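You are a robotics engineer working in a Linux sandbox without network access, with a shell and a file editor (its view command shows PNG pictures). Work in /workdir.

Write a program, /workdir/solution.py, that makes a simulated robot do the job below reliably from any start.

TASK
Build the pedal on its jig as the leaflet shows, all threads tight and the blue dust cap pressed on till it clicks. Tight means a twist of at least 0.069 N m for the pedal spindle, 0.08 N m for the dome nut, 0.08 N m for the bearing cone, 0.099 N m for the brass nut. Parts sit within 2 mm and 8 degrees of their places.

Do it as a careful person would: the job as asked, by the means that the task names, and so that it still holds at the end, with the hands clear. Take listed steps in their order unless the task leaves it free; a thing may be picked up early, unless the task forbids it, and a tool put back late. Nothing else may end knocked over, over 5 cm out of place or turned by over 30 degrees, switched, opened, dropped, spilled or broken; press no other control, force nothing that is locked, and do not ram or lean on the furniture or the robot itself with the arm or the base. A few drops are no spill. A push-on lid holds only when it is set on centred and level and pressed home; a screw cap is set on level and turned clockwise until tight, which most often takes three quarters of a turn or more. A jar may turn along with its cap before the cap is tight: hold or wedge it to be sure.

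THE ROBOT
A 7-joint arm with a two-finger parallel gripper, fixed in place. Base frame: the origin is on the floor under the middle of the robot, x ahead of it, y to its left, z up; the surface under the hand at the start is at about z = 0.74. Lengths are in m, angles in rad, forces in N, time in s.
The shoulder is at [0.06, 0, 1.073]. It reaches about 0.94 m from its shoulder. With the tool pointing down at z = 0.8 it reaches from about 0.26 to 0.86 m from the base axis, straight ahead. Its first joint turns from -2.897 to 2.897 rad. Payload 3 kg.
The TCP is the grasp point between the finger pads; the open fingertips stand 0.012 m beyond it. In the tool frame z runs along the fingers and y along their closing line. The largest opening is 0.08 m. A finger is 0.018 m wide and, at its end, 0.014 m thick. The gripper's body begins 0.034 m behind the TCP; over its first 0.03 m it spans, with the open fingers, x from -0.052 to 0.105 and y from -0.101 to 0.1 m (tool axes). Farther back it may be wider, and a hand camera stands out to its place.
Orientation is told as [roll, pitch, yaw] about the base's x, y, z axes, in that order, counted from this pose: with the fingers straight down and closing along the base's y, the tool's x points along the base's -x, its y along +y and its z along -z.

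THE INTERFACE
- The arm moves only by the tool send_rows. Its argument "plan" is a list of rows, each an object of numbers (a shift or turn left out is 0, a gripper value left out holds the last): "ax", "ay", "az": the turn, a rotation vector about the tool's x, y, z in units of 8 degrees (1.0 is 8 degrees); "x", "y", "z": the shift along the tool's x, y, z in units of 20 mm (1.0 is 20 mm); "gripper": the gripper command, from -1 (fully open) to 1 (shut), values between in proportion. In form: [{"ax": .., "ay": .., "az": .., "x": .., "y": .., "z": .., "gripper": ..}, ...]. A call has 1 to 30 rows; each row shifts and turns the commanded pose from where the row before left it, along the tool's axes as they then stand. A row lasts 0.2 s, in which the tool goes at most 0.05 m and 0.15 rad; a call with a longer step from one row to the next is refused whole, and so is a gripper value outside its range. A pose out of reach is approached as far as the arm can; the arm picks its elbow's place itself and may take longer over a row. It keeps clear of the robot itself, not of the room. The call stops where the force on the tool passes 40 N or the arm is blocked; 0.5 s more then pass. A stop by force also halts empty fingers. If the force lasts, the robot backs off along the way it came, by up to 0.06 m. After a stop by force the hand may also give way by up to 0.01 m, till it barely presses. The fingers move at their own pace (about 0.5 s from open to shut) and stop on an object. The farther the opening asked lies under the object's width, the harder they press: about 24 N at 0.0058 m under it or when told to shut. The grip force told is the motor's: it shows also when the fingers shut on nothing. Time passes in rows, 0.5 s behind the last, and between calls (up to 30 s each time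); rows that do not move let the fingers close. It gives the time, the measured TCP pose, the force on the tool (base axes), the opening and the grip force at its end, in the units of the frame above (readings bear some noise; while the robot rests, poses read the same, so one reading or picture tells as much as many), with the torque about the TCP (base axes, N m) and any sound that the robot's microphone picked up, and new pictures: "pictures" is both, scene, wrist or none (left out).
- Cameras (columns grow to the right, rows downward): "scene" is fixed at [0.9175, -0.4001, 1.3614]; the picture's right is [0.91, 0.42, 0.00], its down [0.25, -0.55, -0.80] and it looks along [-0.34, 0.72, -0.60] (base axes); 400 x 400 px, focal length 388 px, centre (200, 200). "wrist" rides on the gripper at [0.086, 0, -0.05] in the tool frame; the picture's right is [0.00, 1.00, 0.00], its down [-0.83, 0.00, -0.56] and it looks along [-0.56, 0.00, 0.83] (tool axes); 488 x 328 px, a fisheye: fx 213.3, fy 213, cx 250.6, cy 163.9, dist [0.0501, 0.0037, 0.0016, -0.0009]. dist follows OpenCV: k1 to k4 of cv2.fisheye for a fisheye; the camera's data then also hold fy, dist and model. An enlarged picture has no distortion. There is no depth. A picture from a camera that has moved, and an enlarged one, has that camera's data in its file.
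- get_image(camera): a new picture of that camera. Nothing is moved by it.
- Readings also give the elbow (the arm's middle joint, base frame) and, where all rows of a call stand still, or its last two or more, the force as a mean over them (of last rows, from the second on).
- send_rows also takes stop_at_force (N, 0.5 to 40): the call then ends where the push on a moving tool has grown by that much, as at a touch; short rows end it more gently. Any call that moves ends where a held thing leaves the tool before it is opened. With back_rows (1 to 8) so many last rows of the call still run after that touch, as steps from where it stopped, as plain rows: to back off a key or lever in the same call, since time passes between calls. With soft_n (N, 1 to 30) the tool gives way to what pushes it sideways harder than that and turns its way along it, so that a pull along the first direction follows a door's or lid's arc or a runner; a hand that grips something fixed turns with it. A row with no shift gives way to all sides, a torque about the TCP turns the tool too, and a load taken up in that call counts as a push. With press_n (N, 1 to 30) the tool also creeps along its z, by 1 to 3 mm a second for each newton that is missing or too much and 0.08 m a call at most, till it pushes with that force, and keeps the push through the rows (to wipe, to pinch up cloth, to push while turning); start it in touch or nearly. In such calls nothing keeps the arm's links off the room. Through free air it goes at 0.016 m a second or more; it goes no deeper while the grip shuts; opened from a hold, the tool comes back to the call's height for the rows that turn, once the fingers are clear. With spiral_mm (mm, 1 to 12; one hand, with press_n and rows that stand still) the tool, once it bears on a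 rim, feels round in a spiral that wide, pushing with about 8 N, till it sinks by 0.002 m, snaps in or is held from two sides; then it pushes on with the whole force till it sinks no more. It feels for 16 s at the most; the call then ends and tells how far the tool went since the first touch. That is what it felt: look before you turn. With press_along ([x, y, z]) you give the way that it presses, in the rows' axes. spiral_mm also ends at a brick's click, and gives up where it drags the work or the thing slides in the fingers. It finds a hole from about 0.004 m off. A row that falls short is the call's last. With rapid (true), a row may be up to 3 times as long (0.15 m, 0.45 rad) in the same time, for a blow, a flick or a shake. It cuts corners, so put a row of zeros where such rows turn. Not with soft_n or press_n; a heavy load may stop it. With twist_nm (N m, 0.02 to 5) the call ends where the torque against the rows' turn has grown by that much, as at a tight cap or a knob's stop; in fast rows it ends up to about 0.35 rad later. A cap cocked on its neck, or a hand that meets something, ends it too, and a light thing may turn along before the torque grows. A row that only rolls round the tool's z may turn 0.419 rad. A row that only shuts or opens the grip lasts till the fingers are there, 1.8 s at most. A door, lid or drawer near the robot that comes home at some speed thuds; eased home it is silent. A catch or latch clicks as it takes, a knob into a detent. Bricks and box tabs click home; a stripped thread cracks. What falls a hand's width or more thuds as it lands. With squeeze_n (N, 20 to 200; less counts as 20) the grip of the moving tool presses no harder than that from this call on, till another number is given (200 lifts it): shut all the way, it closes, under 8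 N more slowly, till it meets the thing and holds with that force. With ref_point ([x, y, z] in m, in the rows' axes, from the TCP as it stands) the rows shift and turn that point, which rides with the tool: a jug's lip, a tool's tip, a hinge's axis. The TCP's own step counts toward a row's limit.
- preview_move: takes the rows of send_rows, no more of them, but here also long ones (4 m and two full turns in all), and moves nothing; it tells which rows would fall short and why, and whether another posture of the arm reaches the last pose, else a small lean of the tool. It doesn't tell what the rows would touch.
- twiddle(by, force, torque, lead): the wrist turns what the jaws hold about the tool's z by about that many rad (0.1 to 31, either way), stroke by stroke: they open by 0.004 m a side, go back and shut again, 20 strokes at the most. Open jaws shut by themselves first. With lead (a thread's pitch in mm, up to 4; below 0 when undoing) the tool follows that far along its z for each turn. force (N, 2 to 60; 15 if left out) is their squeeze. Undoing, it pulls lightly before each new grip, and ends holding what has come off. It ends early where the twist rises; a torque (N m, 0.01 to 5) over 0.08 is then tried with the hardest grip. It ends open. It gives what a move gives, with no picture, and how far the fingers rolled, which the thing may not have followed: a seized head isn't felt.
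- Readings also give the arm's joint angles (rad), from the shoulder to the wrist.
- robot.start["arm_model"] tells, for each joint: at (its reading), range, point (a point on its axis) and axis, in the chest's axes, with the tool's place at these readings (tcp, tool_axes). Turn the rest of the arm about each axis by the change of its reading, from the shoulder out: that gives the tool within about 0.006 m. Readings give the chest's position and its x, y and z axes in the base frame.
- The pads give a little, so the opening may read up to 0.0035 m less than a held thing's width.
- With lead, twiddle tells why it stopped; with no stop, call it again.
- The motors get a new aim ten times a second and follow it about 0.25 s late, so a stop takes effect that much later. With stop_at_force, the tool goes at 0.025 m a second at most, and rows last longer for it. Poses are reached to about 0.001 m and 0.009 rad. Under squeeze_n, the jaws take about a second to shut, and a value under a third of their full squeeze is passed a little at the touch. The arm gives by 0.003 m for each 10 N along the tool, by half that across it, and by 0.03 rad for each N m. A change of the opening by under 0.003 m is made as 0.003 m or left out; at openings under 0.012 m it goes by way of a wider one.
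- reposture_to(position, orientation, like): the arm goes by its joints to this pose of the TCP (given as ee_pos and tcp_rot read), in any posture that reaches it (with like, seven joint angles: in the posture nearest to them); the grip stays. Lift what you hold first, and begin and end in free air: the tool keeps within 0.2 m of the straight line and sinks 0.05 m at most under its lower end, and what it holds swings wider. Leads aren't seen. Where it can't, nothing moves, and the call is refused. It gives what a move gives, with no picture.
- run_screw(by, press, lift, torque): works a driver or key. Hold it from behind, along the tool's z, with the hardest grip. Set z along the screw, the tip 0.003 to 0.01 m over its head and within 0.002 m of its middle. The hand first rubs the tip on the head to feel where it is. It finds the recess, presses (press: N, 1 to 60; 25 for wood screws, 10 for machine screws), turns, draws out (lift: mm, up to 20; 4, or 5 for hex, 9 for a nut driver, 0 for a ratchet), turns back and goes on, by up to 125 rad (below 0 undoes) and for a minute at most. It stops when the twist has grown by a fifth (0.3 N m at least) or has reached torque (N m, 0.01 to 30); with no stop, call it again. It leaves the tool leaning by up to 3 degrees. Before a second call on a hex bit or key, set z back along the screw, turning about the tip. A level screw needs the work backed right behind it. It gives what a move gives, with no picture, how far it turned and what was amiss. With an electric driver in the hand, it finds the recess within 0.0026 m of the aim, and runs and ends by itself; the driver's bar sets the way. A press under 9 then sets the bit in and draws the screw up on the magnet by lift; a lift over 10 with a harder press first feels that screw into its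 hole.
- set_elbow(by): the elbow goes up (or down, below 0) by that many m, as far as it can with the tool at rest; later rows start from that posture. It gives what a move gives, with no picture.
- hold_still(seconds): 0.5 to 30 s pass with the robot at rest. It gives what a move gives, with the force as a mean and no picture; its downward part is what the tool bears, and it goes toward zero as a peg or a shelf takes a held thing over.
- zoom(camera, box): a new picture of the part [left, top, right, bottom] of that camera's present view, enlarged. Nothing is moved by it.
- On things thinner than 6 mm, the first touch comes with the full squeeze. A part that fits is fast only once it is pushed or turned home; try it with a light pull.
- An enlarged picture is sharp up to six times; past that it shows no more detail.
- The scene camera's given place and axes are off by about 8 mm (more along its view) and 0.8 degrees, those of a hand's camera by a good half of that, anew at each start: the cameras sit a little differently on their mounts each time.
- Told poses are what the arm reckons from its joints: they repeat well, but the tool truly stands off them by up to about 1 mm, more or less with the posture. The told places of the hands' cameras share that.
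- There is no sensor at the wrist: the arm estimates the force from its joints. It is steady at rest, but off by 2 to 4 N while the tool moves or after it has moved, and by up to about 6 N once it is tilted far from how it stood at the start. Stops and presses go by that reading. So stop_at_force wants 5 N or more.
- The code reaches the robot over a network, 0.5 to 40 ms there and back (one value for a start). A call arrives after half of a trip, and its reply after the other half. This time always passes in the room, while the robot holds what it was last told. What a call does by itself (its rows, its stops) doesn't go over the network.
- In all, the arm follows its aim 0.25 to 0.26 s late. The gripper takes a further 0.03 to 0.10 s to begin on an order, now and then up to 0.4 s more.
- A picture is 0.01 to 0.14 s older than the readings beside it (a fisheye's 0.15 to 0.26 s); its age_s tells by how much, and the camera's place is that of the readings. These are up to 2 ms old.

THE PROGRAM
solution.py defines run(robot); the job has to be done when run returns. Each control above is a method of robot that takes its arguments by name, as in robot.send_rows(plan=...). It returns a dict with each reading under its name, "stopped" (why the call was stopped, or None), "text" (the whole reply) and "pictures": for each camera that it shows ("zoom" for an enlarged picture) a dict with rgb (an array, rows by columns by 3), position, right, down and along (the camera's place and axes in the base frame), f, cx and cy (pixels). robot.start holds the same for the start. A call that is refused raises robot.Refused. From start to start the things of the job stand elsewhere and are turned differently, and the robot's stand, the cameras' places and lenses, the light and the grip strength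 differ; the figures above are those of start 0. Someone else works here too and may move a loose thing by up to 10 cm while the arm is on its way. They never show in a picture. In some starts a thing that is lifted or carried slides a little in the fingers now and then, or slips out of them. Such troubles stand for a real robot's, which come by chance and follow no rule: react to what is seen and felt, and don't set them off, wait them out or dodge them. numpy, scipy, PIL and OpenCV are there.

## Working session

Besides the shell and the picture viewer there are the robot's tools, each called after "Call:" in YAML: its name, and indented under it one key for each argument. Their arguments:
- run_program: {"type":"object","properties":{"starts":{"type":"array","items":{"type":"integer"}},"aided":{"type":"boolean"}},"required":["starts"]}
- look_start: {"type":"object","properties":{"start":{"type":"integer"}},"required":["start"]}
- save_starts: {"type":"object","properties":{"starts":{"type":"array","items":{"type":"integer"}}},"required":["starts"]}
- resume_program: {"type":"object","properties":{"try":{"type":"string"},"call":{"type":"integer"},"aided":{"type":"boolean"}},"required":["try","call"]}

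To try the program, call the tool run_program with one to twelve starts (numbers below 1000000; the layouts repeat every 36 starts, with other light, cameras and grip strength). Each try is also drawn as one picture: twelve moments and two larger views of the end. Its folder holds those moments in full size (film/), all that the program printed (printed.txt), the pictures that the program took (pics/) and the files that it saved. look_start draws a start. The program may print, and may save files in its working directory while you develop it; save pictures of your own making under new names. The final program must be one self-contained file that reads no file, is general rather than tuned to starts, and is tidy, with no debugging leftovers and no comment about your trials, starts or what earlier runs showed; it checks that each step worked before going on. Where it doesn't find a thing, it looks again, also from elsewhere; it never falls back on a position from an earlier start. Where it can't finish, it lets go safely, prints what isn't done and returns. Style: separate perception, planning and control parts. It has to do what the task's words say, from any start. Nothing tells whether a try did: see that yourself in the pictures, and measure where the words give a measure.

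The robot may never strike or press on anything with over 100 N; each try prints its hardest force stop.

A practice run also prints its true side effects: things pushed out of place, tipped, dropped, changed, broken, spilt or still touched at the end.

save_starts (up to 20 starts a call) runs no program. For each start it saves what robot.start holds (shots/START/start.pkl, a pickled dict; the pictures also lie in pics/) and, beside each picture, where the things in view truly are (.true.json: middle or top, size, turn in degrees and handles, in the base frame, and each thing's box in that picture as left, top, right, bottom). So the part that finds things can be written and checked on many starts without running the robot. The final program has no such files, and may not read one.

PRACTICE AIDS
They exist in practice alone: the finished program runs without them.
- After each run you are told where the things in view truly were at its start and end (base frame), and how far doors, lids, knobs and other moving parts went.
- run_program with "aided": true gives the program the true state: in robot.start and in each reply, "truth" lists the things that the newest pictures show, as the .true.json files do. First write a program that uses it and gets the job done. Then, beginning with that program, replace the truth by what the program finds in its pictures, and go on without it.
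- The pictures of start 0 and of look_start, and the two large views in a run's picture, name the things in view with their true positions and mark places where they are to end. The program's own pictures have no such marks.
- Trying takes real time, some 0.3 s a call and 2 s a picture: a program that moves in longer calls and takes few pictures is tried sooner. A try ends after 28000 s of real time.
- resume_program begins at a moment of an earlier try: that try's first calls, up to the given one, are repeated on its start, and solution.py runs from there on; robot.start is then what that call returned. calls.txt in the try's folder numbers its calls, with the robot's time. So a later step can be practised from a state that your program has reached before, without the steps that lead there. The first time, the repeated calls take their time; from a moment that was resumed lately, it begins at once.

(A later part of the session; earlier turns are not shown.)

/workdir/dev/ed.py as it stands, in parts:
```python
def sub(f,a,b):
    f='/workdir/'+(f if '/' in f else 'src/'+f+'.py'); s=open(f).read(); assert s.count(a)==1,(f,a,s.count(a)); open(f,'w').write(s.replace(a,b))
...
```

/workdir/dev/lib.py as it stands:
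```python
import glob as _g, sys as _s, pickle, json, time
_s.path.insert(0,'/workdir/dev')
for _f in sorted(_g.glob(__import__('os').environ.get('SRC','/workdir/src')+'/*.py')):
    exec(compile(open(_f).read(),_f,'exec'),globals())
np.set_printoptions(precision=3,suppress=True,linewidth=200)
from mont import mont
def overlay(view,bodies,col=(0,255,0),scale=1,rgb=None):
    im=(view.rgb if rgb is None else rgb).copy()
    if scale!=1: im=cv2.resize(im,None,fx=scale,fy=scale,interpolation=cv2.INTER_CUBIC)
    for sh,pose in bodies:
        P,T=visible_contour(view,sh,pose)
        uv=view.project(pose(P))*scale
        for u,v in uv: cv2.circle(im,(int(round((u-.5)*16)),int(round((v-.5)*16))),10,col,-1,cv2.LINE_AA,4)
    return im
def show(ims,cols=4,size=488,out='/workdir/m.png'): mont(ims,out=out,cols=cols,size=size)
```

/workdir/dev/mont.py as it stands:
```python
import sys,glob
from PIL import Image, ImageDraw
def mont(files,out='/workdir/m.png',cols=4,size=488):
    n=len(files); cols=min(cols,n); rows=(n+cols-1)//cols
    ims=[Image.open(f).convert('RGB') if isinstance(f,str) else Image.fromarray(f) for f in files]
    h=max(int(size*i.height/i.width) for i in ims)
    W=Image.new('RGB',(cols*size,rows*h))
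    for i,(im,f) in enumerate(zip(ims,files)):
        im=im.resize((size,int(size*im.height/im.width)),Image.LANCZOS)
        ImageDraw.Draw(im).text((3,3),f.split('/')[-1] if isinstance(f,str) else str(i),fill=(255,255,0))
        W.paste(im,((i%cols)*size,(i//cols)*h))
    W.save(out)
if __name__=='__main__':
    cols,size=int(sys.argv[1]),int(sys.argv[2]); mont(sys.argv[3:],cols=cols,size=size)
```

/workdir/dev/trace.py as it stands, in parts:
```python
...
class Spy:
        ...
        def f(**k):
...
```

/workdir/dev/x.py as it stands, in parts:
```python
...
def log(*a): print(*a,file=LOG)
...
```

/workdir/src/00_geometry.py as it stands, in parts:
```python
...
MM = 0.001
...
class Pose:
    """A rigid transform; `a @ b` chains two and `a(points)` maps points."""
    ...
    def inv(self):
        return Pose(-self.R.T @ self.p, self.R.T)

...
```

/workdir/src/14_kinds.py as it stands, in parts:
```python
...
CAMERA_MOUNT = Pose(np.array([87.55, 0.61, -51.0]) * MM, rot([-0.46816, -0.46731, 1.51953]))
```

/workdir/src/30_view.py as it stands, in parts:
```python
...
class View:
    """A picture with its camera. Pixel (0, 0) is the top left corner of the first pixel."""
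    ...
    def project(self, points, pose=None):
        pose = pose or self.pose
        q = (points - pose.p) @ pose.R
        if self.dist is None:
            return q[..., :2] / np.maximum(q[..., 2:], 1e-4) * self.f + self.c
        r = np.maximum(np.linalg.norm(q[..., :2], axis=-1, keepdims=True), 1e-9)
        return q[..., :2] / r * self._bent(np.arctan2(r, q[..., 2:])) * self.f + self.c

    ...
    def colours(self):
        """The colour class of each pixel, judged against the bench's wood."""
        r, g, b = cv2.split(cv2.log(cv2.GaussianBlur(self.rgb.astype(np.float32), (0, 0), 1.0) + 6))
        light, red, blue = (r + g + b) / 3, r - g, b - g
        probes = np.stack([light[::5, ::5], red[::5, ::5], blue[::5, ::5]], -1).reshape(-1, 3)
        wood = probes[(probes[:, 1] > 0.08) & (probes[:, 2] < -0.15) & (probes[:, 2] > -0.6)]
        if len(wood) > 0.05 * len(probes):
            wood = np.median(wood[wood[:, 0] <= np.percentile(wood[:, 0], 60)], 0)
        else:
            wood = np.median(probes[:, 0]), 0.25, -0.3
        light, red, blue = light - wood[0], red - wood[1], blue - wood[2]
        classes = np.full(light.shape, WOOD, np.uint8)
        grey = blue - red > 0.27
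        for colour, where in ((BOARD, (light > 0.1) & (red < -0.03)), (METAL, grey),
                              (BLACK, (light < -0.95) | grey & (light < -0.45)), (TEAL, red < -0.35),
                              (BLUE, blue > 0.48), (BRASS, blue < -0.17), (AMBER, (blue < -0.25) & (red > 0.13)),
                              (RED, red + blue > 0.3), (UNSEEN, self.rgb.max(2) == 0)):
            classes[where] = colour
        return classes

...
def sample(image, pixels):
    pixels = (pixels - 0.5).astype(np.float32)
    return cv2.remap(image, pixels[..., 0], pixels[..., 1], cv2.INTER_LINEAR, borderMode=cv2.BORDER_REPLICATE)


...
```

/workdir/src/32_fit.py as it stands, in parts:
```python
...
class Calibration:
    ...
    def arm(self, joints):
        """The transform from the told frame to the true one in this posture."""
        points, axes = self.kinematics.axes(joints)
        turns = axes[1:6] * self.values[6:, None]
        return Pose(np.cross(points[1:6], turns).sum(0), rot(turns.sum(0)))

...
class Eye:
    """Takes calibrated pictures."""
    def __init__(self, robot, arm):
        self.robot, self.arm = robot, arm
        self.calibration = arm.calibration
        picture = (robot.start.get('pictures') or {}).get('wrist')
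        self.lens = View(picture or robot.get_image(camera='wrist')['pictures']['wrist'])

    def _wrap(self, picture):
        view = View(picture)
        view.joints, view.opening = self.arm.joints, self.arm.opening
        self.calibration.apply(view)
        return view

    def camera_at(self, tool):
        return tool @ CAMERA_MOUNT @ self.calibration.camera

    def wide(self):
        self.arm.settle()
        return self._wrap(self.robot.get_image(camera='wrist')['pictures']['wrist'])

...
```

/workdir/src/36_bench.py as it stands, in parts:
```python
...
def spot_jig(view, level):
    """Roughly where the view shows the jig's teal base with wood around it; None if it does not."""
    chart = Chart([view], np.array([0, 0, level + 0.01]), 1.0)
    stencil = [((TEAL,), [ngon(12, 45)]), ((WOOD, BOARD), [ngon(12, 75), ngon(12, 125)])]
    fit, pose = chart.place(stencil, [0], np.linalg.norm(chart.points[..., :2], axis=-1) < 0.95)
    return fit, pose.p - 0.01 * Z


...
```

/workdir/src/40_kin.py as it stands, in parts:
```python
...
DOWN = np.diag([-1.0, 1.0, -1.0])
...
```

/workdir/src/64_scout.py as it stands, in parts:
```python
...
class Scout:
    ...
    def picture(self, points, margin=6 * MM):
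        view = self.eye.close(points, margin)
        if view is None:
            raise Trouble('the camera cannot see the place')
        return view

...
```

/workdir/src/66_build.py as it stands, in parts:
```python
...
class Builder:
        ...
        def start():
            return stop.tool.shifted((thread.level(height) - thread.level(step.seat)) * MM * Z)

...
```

Call:
save_starts:
  starts: [1040,1041,1042,1043,1044,1045,1046,1047,1048,1049,1050,1051,1052,1053,1054,1055,1056,1057,1058,1059]

```text
shots/1040: start.pkl, pics/000_scene.true.json, pics/000_wrist.true.json
shots/1041: start.pkl, pics/000_scene.true.json, pics/000_wrist.true.json
shots/1042: start.pkl, pics/000_scene.true.json, pics/000_wrist.true.json
shots/1043: start.pkl, pics/000_scene.true.json, pics/000_wrist.true.json
shots/1044: start.pkl, pics/000_scene.true.json, pics/000_wrist.true.json
shots/1045: start.pkl, pics/000_scene.true.json, pics/000_wrist.true.json
shots/1046: start.pkl, pics/000_scene.true.json, pics/000_wrist.true.json
shots/1047: start.pkl, pics/000_scene.true.json, pics/000_wrist.true.json
shots/1048: start.pkl, pics/000_scene.true.json, pics/000_wrist.true.json
shots/1049: start.pkl, pics/000_scene.true.json, pics/000_wrist.true.json
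shots/1050: start.pkl, pics/000_scene.true.json, pics/000_wrist.true.json
shots/1051: start.pkl, pics/000_scene.true.json, pics/000_wrist.true.json
shots/1052: start.pkl, pics/000_scene.true.json, pics/000_wrist.true.json
shots/1053: start.pkl, pics/000_scene.true.json, pics/000_wrist.true.json
shots/1054: start.pkl, pics/000_scene.true.json, pics/000_wrist.true.json
shots/1055: start.pkl, pics/000_scene.true.json, pics/000_wrist.true.json
shots/1056: start.pkl, pics/000_scene.true.json, pics/000_wrist.true.json
shots/1057: start.pkl, pics/000_scene.true.json, pics/000_wrist.true.json
shots/1058: start.pkl, pics/000_scene.true.json, pics/000_wrist.true.json
shots/1059: start.pkl, pics/000_scene.true.json, pics/000_wrist.true.json
```

Call:
save_starts:
  starts: [1060,1061,1062,1063,1064,1065,1066,1067,1068,1069,1070,1071,1072,1073,1074,1075,1076,1077,1078,1079]

```text
shots/1060: start.pkl, pics/000_scene.true.json, pics/000_wrist.true.json
shots/1061: start.pkl, pics/000_scene.true.json, pics/000_wrist.true.json
shots/1062: start.pkl, pics/000_scene.true.json, pics/000_wrist.true.json
shots/1063: start.pkl, pics/000_scene.true.json, pics/000_wrist.true.json
shots/1064: start.pkl, pics/000_scene.true.json, pics/000_wrist.true.json
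shots/1065: start.pkl, pics/000_scene.true.json, pics/000_wrist.true.json
shots/1066: start.pkl, pics/000_scene.true.json, pics/000_wrist.true.json
shots/1067: start.pkl, pics/000_scene.true.json, pics/000_wrist.true.json
shots/1068: start.pkl, pics/000_scene.true.json, pics/000_wrist.true.json
shots/1069: start.pkl, pics/000_scene.true.json, pics/000_wrist.true.json
shots/1070: start.pkl, pics/000_scene.true.json, pics/000_wrist.true.json
shots/1071: start.pkl, pics/000_scene.true.json, pics/000_wrist.true.json
shots/1072: start.pkl, pics/000_scene.true.json, pics/000_wrist.true.json
shots/1073: start.pkl, pics/000_scene.true.json, pics/000_wrist.true.json
shots/1074: start.pkl, pics/000_scene.true.json, pics/000_wrist.true.json
shots/1075: start.pkl, pics/000_scene.true.json, pics/000_wrist.true.json
shots/1076: start.pkl, pics/000_scene.true.json, pics/000_wrist.true.json
shots/1077: start.pkl, pics/000_scene.true.json, pics/000_wrist.true.json
shots/1078: start.pkl, pics/000_scene.true.json, pics/000_wrist.true.json
shots/1079: start.pkl, pics/000_scene.true.json, pics/000_wrist.true.json
```

```bash
cd /workdir && cat dev/x.py | head -20; cat > dev/w2.py <<'EOF'
import glob,pickle,numpy as np,cv2,sys
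exec(''.join(open(f).read() for f in sorted(glob.glob('/workdir/src/*.py'))))
from mont import mont
rows=[]
for d in glob.glob('/workdir/shots/*'):
    s=int(d.split('/')[-1]); st=pickle.load(open(d+'/start.pkl','rb'))
    v=View(st['pictures']['wrist']); sc=View(st['pictures']['scene'])
    tool=Pose(st['ee_pos'], Rotation.from_euler('xyz', st['tcp_rot']).as_matrix() @ DOWN)
    def lg(a):
        a=np.log(a.astype(float)+6); return np.stack([a.mean(-1),a[...,0]-a[...,1],a[...,2]-a[...,1]],-1)
    p=lg(v.rgb[20:300,100:400]).reshape(-1,3); q=lg(sc.rgb).reshape(-1,3)
    cam=tool.inv()@v.pose
    noise=np.median(np.abs(cv2.Laplacian(v.rgb[20:300,100:400,1].astype(np.float32),cv2.CV_32F)))
    rows.append((s,np.median(p,0).round(2),np.percentile(p[:,1],[10,90]).round(2),np.median(q,0).round(2),v.size,v.f[0].round(),(cam.p*1000).round(),noise,round(spot_jig(sc,0.74)[0],2)))
rows.sort(key=lambda r:r[2][0])
for r in rows[:12]+rows[50:53]+rows[-8:]: print(*r)
print(len(rows), sorted((r[-1],r[0]) for r in rows)[:8]); print(sorted((r[-2],r[0]) for r in rows)[-8:]); print(sorted((r[5],r[0]) for r in rows)[::10])
print(sorted((r[1][0],r[0]) for r in rows)[::10])
EOF
cd dev && OMP_NUM_THREADS=1 python3 w2.py | sed 's/np.float[0-9]*//g'
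```

```text
"""experiment helpers; exec'd by dev solution.py"""
exec(open('/workdir/dev/lib.py').read())
import os
LOG=open('log.txt','a',buffering=1)
def log(*a): print(*a,file=LOG)
def fmt(p): return '%s yaw %.1f tilt %.1f'%(np.round(p.p*1e3,2),p.yaw/DEG,p.tilt/DEG)
def say(arm,tag=''):
    r=arm.reply; log(tag,'t',r['time'],'(%d)'%(time.time()-T0),np.round(arm.pose.p*1e3,1),'F',r['contact_force'],'T',r['ft_torque'],'open %.1f'%(r['opening']*1e3),r['gripper_force'],'|',' | '.join(l for l in r['text'].split('\n') if l.split(':')[0] not in ('time','ee_pos','tcp_rot','contact_force','ft_torque','opening','gripper_force','joint angles','elbow','chest position','chest axes',"joints allow a turn about the tool's z of",'stops so far')))
N=[0]; T0=time.time()
def snap(im,tag):
    N[0]+=1; cv2.imwrite('o%03d_%s.png'%(N[0],tag.replace(' ','_')),im[...,::-1])
def scene_zoom(robot,p,half,tag,s=[]):
    if not s: s.append(View(robot.get_image(camera='scene')['pictures']['scene']))
    v=s[0]; u=v.project(np.array(p,float)); h=half*v.scale(p)
    pic=robot.zoom(camera='scene',box=[float(x) for x in (*np.maximum(u-h,0),*np.minimum(u+h,400))])['pictures']['zoom']; snap(pic['rgb'],tag); return pic
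19 [ 4.67  0.11 -0.22] [-0.06  0.17] [ 4.69  0.04 -0.07] [488 328] 213.0 [ 87.   1. -51.] 4.0 0.44
1076 [ 4.59  0.   -0.05] [-0.05  0.18] [ 4.65 -0.01 -0.03] [488 328] 213.0 [ 88.   0. -51.] 4.0 0.55
1040 [ 4.82 -0.03 -0.02] [-0.04  0.17] [ 4.75 -0.01 -0.03] [488 328] 213.0 [ 87.   1. -51.] 3.0 0.62
1019 [ 4.65 -0.02 -0.01] [-0.04  0.19] [ 4.77 -0.02 -0.02] [488 328] 213.0 [ 87.   0. -51.] 3.0 0.7
1066 [ 4.76 -0.03 -0.03] [-0.04  0.18] [ 4.92  0.05 -0.1 ] [488 328] 213.0 [ 85.   1. -47.] 3.0 0.66
5 [ 4.71 -0.01 -0.05] [-0.03  0.19] [ 4.74  0.03 -0.05] [488 328] 213.0 [ 87.   1. -51.] 4.0 0.66
1027 [ 4.7  -0.01 -0.04] [-0.03  0.18] [ 4.76  0.01 -0.06] [488 328] 213.0 [ 87.   0. -51.] 3.0 0.48
20 [ 4.62  0.   -0.03] [-0.03  0.19] [ 4.72  0.   -0.05] [488 328] 213.0 [ 87.   1. -51.] 4.0 0.55
3 [ 4.35  0.   -0.06] [-0.02  0.21] [ 4.71  0.   -0.05] [488 328] 213.0 [ 87.   1. -51.] 2.0 0.67
53 [ 4.69  0.03 -0.09] [-0.02  0.2 ] [ 4.7   0.04 -0.06] [488 328] 213.0 [ 88.   1. -51.] 4.0 0.51
1004 [ 4.79  0.14 -0.24] [-0.02  0.2 ] [ 4.72  0.03 -0.05] [488 328] 213.0 [ 88.   1. -51.] 3.0 0.55
1041 [ 4.77  0.12 -0.25] [-0.02  0.21] [ 4.73  0.07 -0.15] [488 328] 213.0 [ 88.   1. -51.] 3.0 0.58
1048 [ 4.56  0.04 -0.06] [0.02 0.24] [ 4.6   0.04 -0.07] [488 328] 213.0 [ 87.   1. -51.] 3.0 0.47
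1016 [ 4.48  0.18 -0.32] [0.02 0.25] [ 4.58  0.07 -0.11] [488 328] 213.0 [ 87.   1. -51.] 3.0 0.57
1056 [ 4.71  0.15 -0.24] [0.02 0.25] [ 4.76  0.03 -0.06] [488 328] 213.0 [ 88.   0. -51.] 6.0 0.48
24 [ 4.74  0.08 -0.13] [0.07 0.22] [ 4.75  0.12 -0.15] [488 328] 213.0 [ 88.   1. -51.] 2.0 0.63
1053 [ 4.61  0.1  -0.11] [0.07 0.3 ] [ 4.67  0.11 -0.13] [488 328] 213.0 [ 87.   1. -51.] 5.0 0.55
61 [ 4.77  0.08 -0.12] [0.07 0.28] [ 4.8   0.04 -0.08] [488 328] 213.0 [ 88.   0. -51.] 3.0 0.72
9 [ 4.66  0.1  -0.12] [0.08 0.3 ] [ 4.81  0.02 -0.06] [488 328] 213.0 [ 88.   1. -51.] 3.0 0.72
0 [ 4.67  0.24 -0.32] [0.08 0.3 ] [ 4.69  0.05 -0.07] [488 328] 213.0 [ 88.   1. -51.] 3.0 0.48
1021 [ 4.71  0.1  -0.08] [0.09 0.25] [ 4.63  0.09 -0.09] [488 328] 213.0 [ 87.   1. -51.] 3.0 0.54
7 [ 4.75  0.22 -0.26] [0.09 0.32] [ 4.78  0.1  -0.1 ] [488 328] 213.0 [ 88.   1. -51.] 4.0 0.54
15 [ 4.78  0.13 -0.11] [0.1  0.32] [ 4.67  0.03 -0.06] [488 328] 213.0 [ 87.   1. -51.] 3.0 0.5
106 [((0.03), 1035), ((0.3), 1025), ((0.34), 1061), ((0.37), 1033), ((0.41), 1044), ((0.44), 19), ((0.44), 1079), ((0.47), 1008)]
[((5.0), 1073), ((5.0), 1074), ((6.0), 11), ((6.0), 18), ((6.0), 56), ((6.0), 1051), ((6.0), 1056), ((6.0), 1061)]
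[((213.0), 0), ((213.0), 10), ((213.0), 20), ((213.0), 1004), ((213.0), 1014), ((213.0), 1024), ((213.0), 1034), ((213.0), 1044), ((213.0), 1054), ((213.0), 1064), ((213.0), 1074)]
[((4.35), 3), ((4.56), 1036), ((4.6), 1000), ((4.63), 1020), ((4.65), 1019), ((4.68), 1064), ((4.71), 5), ((4.73), 1007), ((4.75), 1003), ((4.78), 15), ((4.83), 1047)]
```

```bash
cd /workdir && grep -n "\.rgb\|\.tone\|colours\b\|colour_at" src/3[2468]*.py src/6*.py src/4*.py | cut -c1-170; grep -n "def finger\|FINGER\|def hand_" -A3 src/12_models.py | head -60; sed -n 100,170p src/32_fit.py
```

```text
src/32_fit.py:231:            gains = sample(wide.rgb, seen).sum(2) / (sample(tile.rgb, probes).sum(2) + 1.0)
src/32_fit.py:233:            layer = np.dstack([tile.rgb * np.median(gains), np.ones(tile.size[::-1])]) * np.outer(*fade)[..., None]
src/32_fit.py:237:        view.rgb = np.clip(total[..., :3] / np.maximum(total[..., 3:], 1e-6), 0, 255).astype(np.uint8)
src/34_search.py:8:    """Scores rough poses of one kind of thing against the edges and colours of several views."""
src/34_search.py:25:        dx, dy = (cv2.Sobel(view.tone, cv2.CV_32F, *order) / 8 for order in ((1, 0), (0, 1)))
src/34_search.py:35:        cues.append(cv2.GaussianBlur(np.float32(view.colours == self.kind.colour), (0, 0), cell / 2))
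src/34_search.py:85:    colours = np.concatenate([view.colour_at(core[~view.hidden(core, others)]) for view in views] + [[]])
src/34_search.py:86:    share = np.sum(colours == kind.colour) / (np.sum(colours != UNSEEN) + 5)
src/34_search.py:88:    in_view = max([np.mean(view.colour_at(core) != UNSEEN) for view in views] + [0])
src/36_bench.py:4:    """The colours that some views show on the bench's plane."""
src/36_bench.py:11:        self.seen = np.array([view.colour_at(self.points) for view in views])
src/36_bench.py:13:    def share(self, *colours):
src/36_bench.py:14:        """For each cell, the share of its views that show one of the colours."""
src/36_bench.py:15:        return np.float32(np.isin(self.seen, colours).sum(0) / np.maximum((self.seen != UNSEEN).sum(0), 1))
src/36_bench.py:20:        The stencil is a list of colours, each with the polygons (mm) that are to show them.
src/36_bench.py:23:        shares, found = [self.share(*colours) for colours, _ in stencil], []
src/36_bench.py:77:        return sum(np.mean(view.colour_at(pose(part.home[1] + part.shape.core)) == part.kind.colour)
src/36_bench.py:118:        for outline, _ in blobs(world, view, np.isin(view.colours, (BRASS, AMBER, RED)), 0.0025):
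src/36_bench.py:131:        for penalty, mask in ((0, view.colours == kind.colour), (0.7, view.busy)):
79:def finger_shape(side):
80-    """One finger in the tool's frame, with the jaws shut."""
81-    def across(x, near, far):
82-        return rect(-x, x, *sorted((side * near, side * far)))
--
94:def hand_shape():
95-    """The hand without its fingers, in the tool's frame: palm, cable box, camera, boom and wrist."""
96-    shape = Shape().solid(box(56, 202), -100, box(52, 202), -34)
97-    shape.prism(rect(-52, -26, -24, 24), -97, -47)
    def arm(self, joints):
        """The transform from the told frame to the true one in this posture."""
        points, axes = self.kinematics.axes(joints)
        turns = axes[1:6] * self.values[6:, None]
        return Pose(np.cross(points[1:6], turns).sum(0), rot(turns.sum(0)))

    def apply(self, view):
        view.pose = self.arm(view.joints) @ view.told @ self.camera @ view.swivel
        back = (CAMERA_MOUNT @ self.camera @ view.swivel).inv()
        view.tool = view.pose @ back
        view.hand = [(PALM, back)] + [(FINGERS[s], back @ Pose(s * view.opening / 2 * Y)) for s in FINGERS]

    def solve(self, jig, jig_views, finger_views):
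        """Fits the calibration and the jig's pose to views of the jig and of the fingers."""
        rows = []
        for view in jig_views:
            matcher = Matcher(JIG, [view], jig(JIG.shape.centre), 0.02, 2 * MM)
            shift = matcher.best(jig, 1.5 * MM * lattice(13, 13, 0))[1].p - jig.p
            found = measure_edges(view, JIG.shape, jig, MM)
            if found:
                points, ways, _, trust, pixel = found
                rows.append(self._rows(view, (points, ways, ways @ shift, np.ones_like(trust), pixel), jig, 20 * MM))
        level = jig.p[2]
        jig = self._adjust(jig, rows, 20 * MM, level)
        for i, reach in enumerate(np.array([3, 2, 1.3, 0.8, 1.5, 1, 0.7, 0.5, 0.35, 0.3]) * MM):
            rows = []
            for view in jig_views + finger_views * (i > 3):
                self.apply(view)
                of_jig = any(view is v for v in jig_views)
                targets = [(JIG.shape, jig)] if of_jig else [(s, view.pose @ p) for s, p in view.hand[1:]]
                for shape, pose in targets:
                    found = measure_edges(view, shape, pose, reach, raw=not of_jig)
                    if found:
                        rows.append(self._rows(view, found, jig if of_jig else None, reach))
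            jig = self._adjust(jig, rows, reach, level)
        for view in jig_views + finger_views:
            self.apply(view)
        return jig

    def _adjust(self, jig, rows, reach, level):
        stiffness = np.diag(1 / np.r_[self.PRIOR, 20 * MM, 20 * MM, MM, 0.1] ** 2)
        step, shifts = np.zeros(15), np.zeros((len(rows), 3))
        for rounds in range(6):
            H, g, blocks = stiffness.copy(), -stiffness @ np.r_[self.values, 0, 0, jig.p[2] - level, 0], []
            for (J, S, offset, weight, slack), shift in zip(rows, shifts):
                w = weight * robust(offset - J @ step - S @ shift, reach * (2 if rounds == 0 else 1))
                cross = S.T @ (J * w[:, None])
                inverse = np.linalg.inv(S.T @ (S * w[:, None]) + np.eye(3) / slack ** 2)
                own = S.T @ (w * offset)
                H += J.T @ (J * w[:, None]) - cross.T @ inverse @ cross
                g += J.T @ (w * offset) - cross.T @ inverse @ own
                blocks.append((inverse, cross, own))
            step = np.linalg.solve(H, g)
            shifts = np.array([inverse @ (own - cross @ step) for inverse, cross, own in blocks])
        self.values += step[:11]
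        return jig.turned(step[14] * Z).shifted(step[11:14])

    def _rows(self, view, found, jig, reach):
        points, ways, offset, trust, pixel = found
        J = np.zeros((len(points), 15))
        J[:, :3] = -ways @ view.pose.R
        J[:, 3:6] = -np.cross(points - view.pose.p, ways) @ view.pose.R
        if jig is not None:
            for k, (point, axis) in enumerate(list(zip(*self.kinematics.axes(view.joints)))[1:6]):
                J[:, 6 + k] = -np.cross(points - point, ways) @ axis
            J[:, 11:14] = ways
            J[:, 14] = np.cross(points - jig.p, ways)[:, 2]
        weight = trust * min(1, 60 / len(points)) / max(0.5 * pixel, 0.06 * MM, 0.12 * reach) ** 2
        return J, ways, offset, weight, (0.05 if jig is None else 0.15) * MM
```

```bash
cd /workdir && sed -n 79,93p src/12_models.py; cat > dev/w3.py <<'EOF'
import glob,pickle,numpy as np,cv2,sys,json
exec(''.join(open(f).read() for f in sorted(glob.glob('/workdir/src/*.py'))))
from mont import mont
from PIL import Image
rows=[];ims=[]
def lg(a):
    a=np.log(a.astype(float)+6); return np.stack([a.mean(-1),a[...,0]-a[...,1],a[...,2]-a[...,1]],-1)
def items():
    for d in glob.glob('/workdir/shots/*'):
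        yield int(d.split('/')[-1]), pickle.load(open(d+'/start.pkl','rb'))['pictures']['wrist']
    p=json.load(open('/workdir/runs/044_start34/pics/000_wrist.json')); p['rgb']=np.array(Image.open('/workdir/runs/044_start34/pics/000_wrist.png').convert('RGB')); yield 34,p
for s,p in items():
    v=View(p); tool=v.pose@CAMERA_MOUNT.inv()
    pts=np.array([(8.4,side*(40+u),z) for side in (1,-1) for u in (12,14,16) for z in (-4,-8,-12,-16)])*MM
    px=v.project(tool(pts)); c=lg(sample(v.rgb,px[None])[0]); white=np.median(c,0)
    q=lg(v.rgb[20:200,100:400]).reshape(-1,3)-white*[0,1,1]
    w=q[(q[:,1]>0.04)&(q[:,2]<-0.08)&(q[:,2]>-0.53)]
    w=np.median(w[w[:,0]<=np.percentile(w[:,0],60)],0) if len(w)>3000 else np.zeros(3)*np.nan
    rows.append((s,*white,*w,*np.median(abs(c-white),0)))
    if s in (34,1066,19,15):
        im=v.rgb.copy()
        for a in px: im[int(a[1]),int(a[0])]=(255,0,0)
        ims.append(im[200:,100:400])
r=np.array(rows); np.set_printoptions(precision=3,suppress=True,linewidth=150)
print(np.nanpercentile(r,[0,5,50,95,100],axis=0)); print(r[-1])
mont(ims,cols=2,size=700)
EOF
cd dev && OMP_NUM_THREADS=1 python3 w3.py
```

```text
def finger_shape(side):
    """One finger in the tool's frame, with the jaws shut."""
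    def across(x, near, far):
        return rect(-x, x, *sorted((side * near, side * far)))

    shape = Shape(0.7).solid(across(8.5, 0, 14.3), -5.5, across(8.4, 0, 14.3), 12)
    shape.solid(across(9.5, 13, 25), -22, across(8.8, 8, 15), -5.5)
    shape.solid(across(10.5, 9, 26), -36, across(9.5, 13, 25), -22)
    for a, b in (((8.45, 9.37, -4.5), (8.45, 9.37, 8)), ((-8.25, 1, -5.5), (-8.25, 7, -5.5)),
                 ((7.4, 1, 10.85), (7.4, 11, 10.85)), ((8.45, 14.3, -4.5), (8.45, 14.3, 8)),
                 ((7, 8, -5.5), (-8, 8, -5.5))):
        shape.line(np.multiply(a, (1, side, 1)), np.multiply(b, (1, side, 1)))
    return shape.done(halo=0.5)


[[   0.       4.25    -0.229   -0.134    4.181    0.196   -0.298    0.02     0.       0.002]
 [   5.3      4.504   -0.042   -0.099    4.366    0.21    -0.278    0.026    0.004    0.005]
 [1026.       4.785    0.01    -0.035    4.561    0.227   -0.259    0.082    0.009    0.01 ]
 [1073.7      5.006    0.073    0.019    4.726    0.243   -0.232    0.249    0.019    0.029]
 [1079.       5.09     0.097    0.116    4.816    0.25    -0.22     0.539    0.028    0.055]]
[34.     4.719 -0.229  0.116  4.456  0.229 -0.264  0.084  0.007  0.006]
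```

View /workdir/m.png

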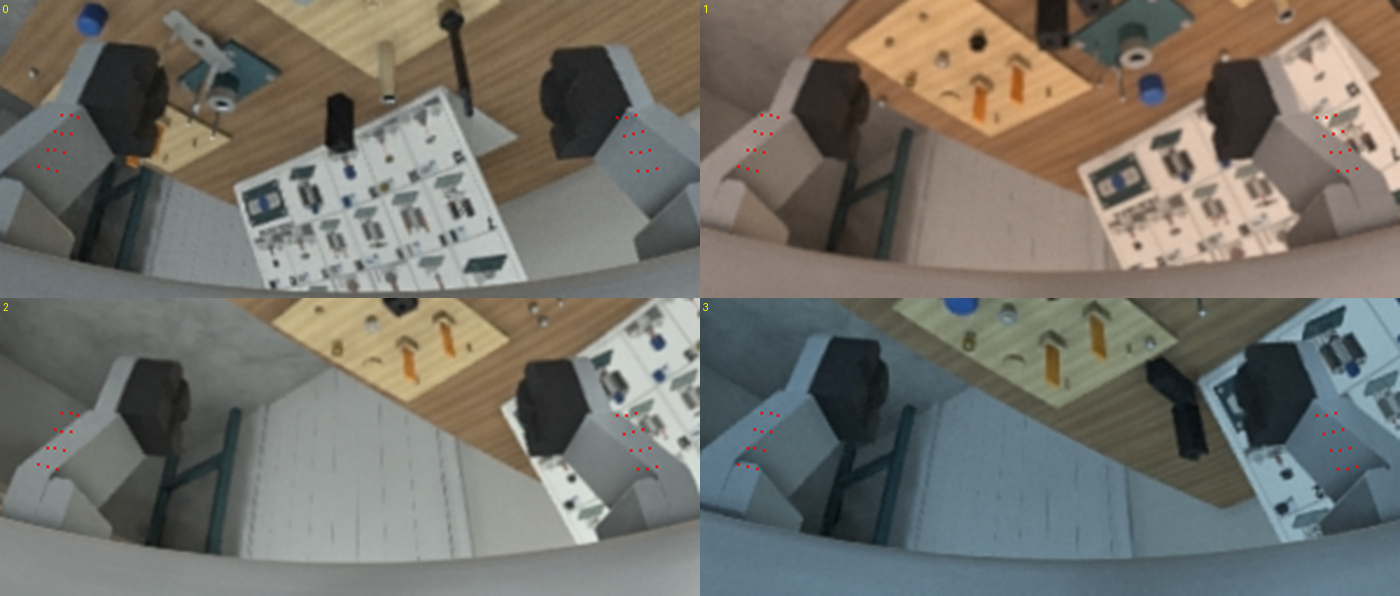

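```bash
cd /workdir/dev && cat ed.py && cat > e.py <<'EOF'
from ed import *
sub('32_fit',"""        self.lens = View(picture or robot.get_image(camera='wrist')['pictures']['wrist'])

    def _wrap(self, picture):
        view = View(picture)
""","""        self.lens = View(picture or robot.get_image(camera='wrist')['pictures']['wrist'])
        self.gains = self._white_balance(self.lens)

    def _white_balance(self, view):
        \"\"\"The gains for red, green and blue that make the fingers' flanks grey.\"\"\"
        flanks = np.array([(x * MM, side * (self.arm.opening / 2 + 11 * MM), z * MM)
                           for side in FINGERS for x in range(0, 8) for z in range(-19, -10)])
        pixels = view.project((view.pose @ CAMERA_MOUNT.inv())(flanks))
        levels = np.log(sample(view.rgb, pixels[None])[0] + 1.0)
        return np.exp(np.median(levels.mean(1, keepdims=True) - levels, 0))

    def _wrap(self, picture):
        view = View({**picture, 'rgb': cv2.transform(np.ascontiguousarray(picture['rgb']), np.diag(self.gains))})
""")
sub('30_view',"""(probes[:, 1] > 0.08) & (probes[:, 2] < -0.15) & (probes[:, 2] > -0.6)]""","""(probes[:, 1] > 0.07) & (probes[:, 2] < -0.12) & (probes[:, 2] > -0.57)]""")
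sub('30_view',"""0.25, -0.3
""","""0.23, -0.26
""")
EOF
python3 e.py; cat > w3.py <<'EOF'
import glob,pickle,numpy as np,cv2,sys,json,types
exec(''.join(open(f).read() for f in sorted(glob.glob('/workdir/src/*.py'))))
from mont import mont
from PIL import Image
rows=[];ims=[]
def lg(a):
    a=np.log(a.astype(float)+6); return np.stack([a.mean(-1),a[...,0]-a[...,1],a[...,2]-a[...,1]],-1)
def items():
    for d in glob.glob('/workdir/shots/*'):
        yield int(d.split('/')[-1]), pickle.load(open(d+'/start.pkl','rb'))['pictures']['wrist']
    p=json.load(open('/workdir/runs/044_start34/pics/000_wrist.json')); p['rgb']=np.array(Image.open('/workdir/runs/044_start34/pics/000_wrist.png').convert('RGB')); yield 34,p
for s,p in items():
    v=View(p); g=Eye._white_balance(types.SimpleNamespace(arm=types.SimpleNamespace(opening=.08)),v)
    rgb=cv2.transform(v.rgb,np.diag(g)); assert rgb.dtype==np.uint8
    q=lg(rgb[20:200,100:400]).reshape(-1,3)
    w=q[(q[:,1]>0.07)&(q[:,2]<-0.12)&(q[:,2]>-0.57)]
    w=np.median(w[w[:,0]<=np.percentile(w[:,0],60)],0) if len(w)>3000 else np.zeros(3)*np.nan
    rows.append((s,*g,*w))
r=np.array(rows); np.set_printoptions(precision=3,suppress=True,linewidth=150)
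print(np.nanpercentile(r,[0,5,50,95,100],axis=0)); print(r[-1])
mont(['/workdir/shots/%d/pics/000_scene.png'%s for s in (1035,1025,1061)],cols=3,size=400)
EOF
OMP_NUM_THREADS=1 python3 w3.py
```

```text
def sub(f,a,b):
    f='/workdir/'+(f if '/' in f else 'src/'+f+'.py'); s=open(f).read(); assert s.count(a)==1,(f,a,s.count(a)); open(f,'w').write(s.replace(a,b))
def swap(f,start,end,new):
    f='/workdir/'+(f if '/' in f else 'src/'+f+'.py'); s=open(f).read(); assert s.count(start)==1,(f,start,s.count(start)); a=s.index(start); b=s.index(end,a+1) if end else len(s); open(f,'w').write(s[:a]+new+s[b:])
[[   0.       0.893    0.956    0.889    4.204    0.186   -0.278]
 [   5.3      0.916    0.979    0.993    4.386    0.196   -0.263]
 [1026.       0.963    0.989    1.049    4.568    0.216   -0.243]
 [1073.7      1.022    1.003    1.106    4.731    0.229   -0.215]
 [1079.       1.186    1.007    1.114    4.817    0.238   -0.199]]
[34.     1.186  0.956  0.889  4.46   0.207 -0.215]
```

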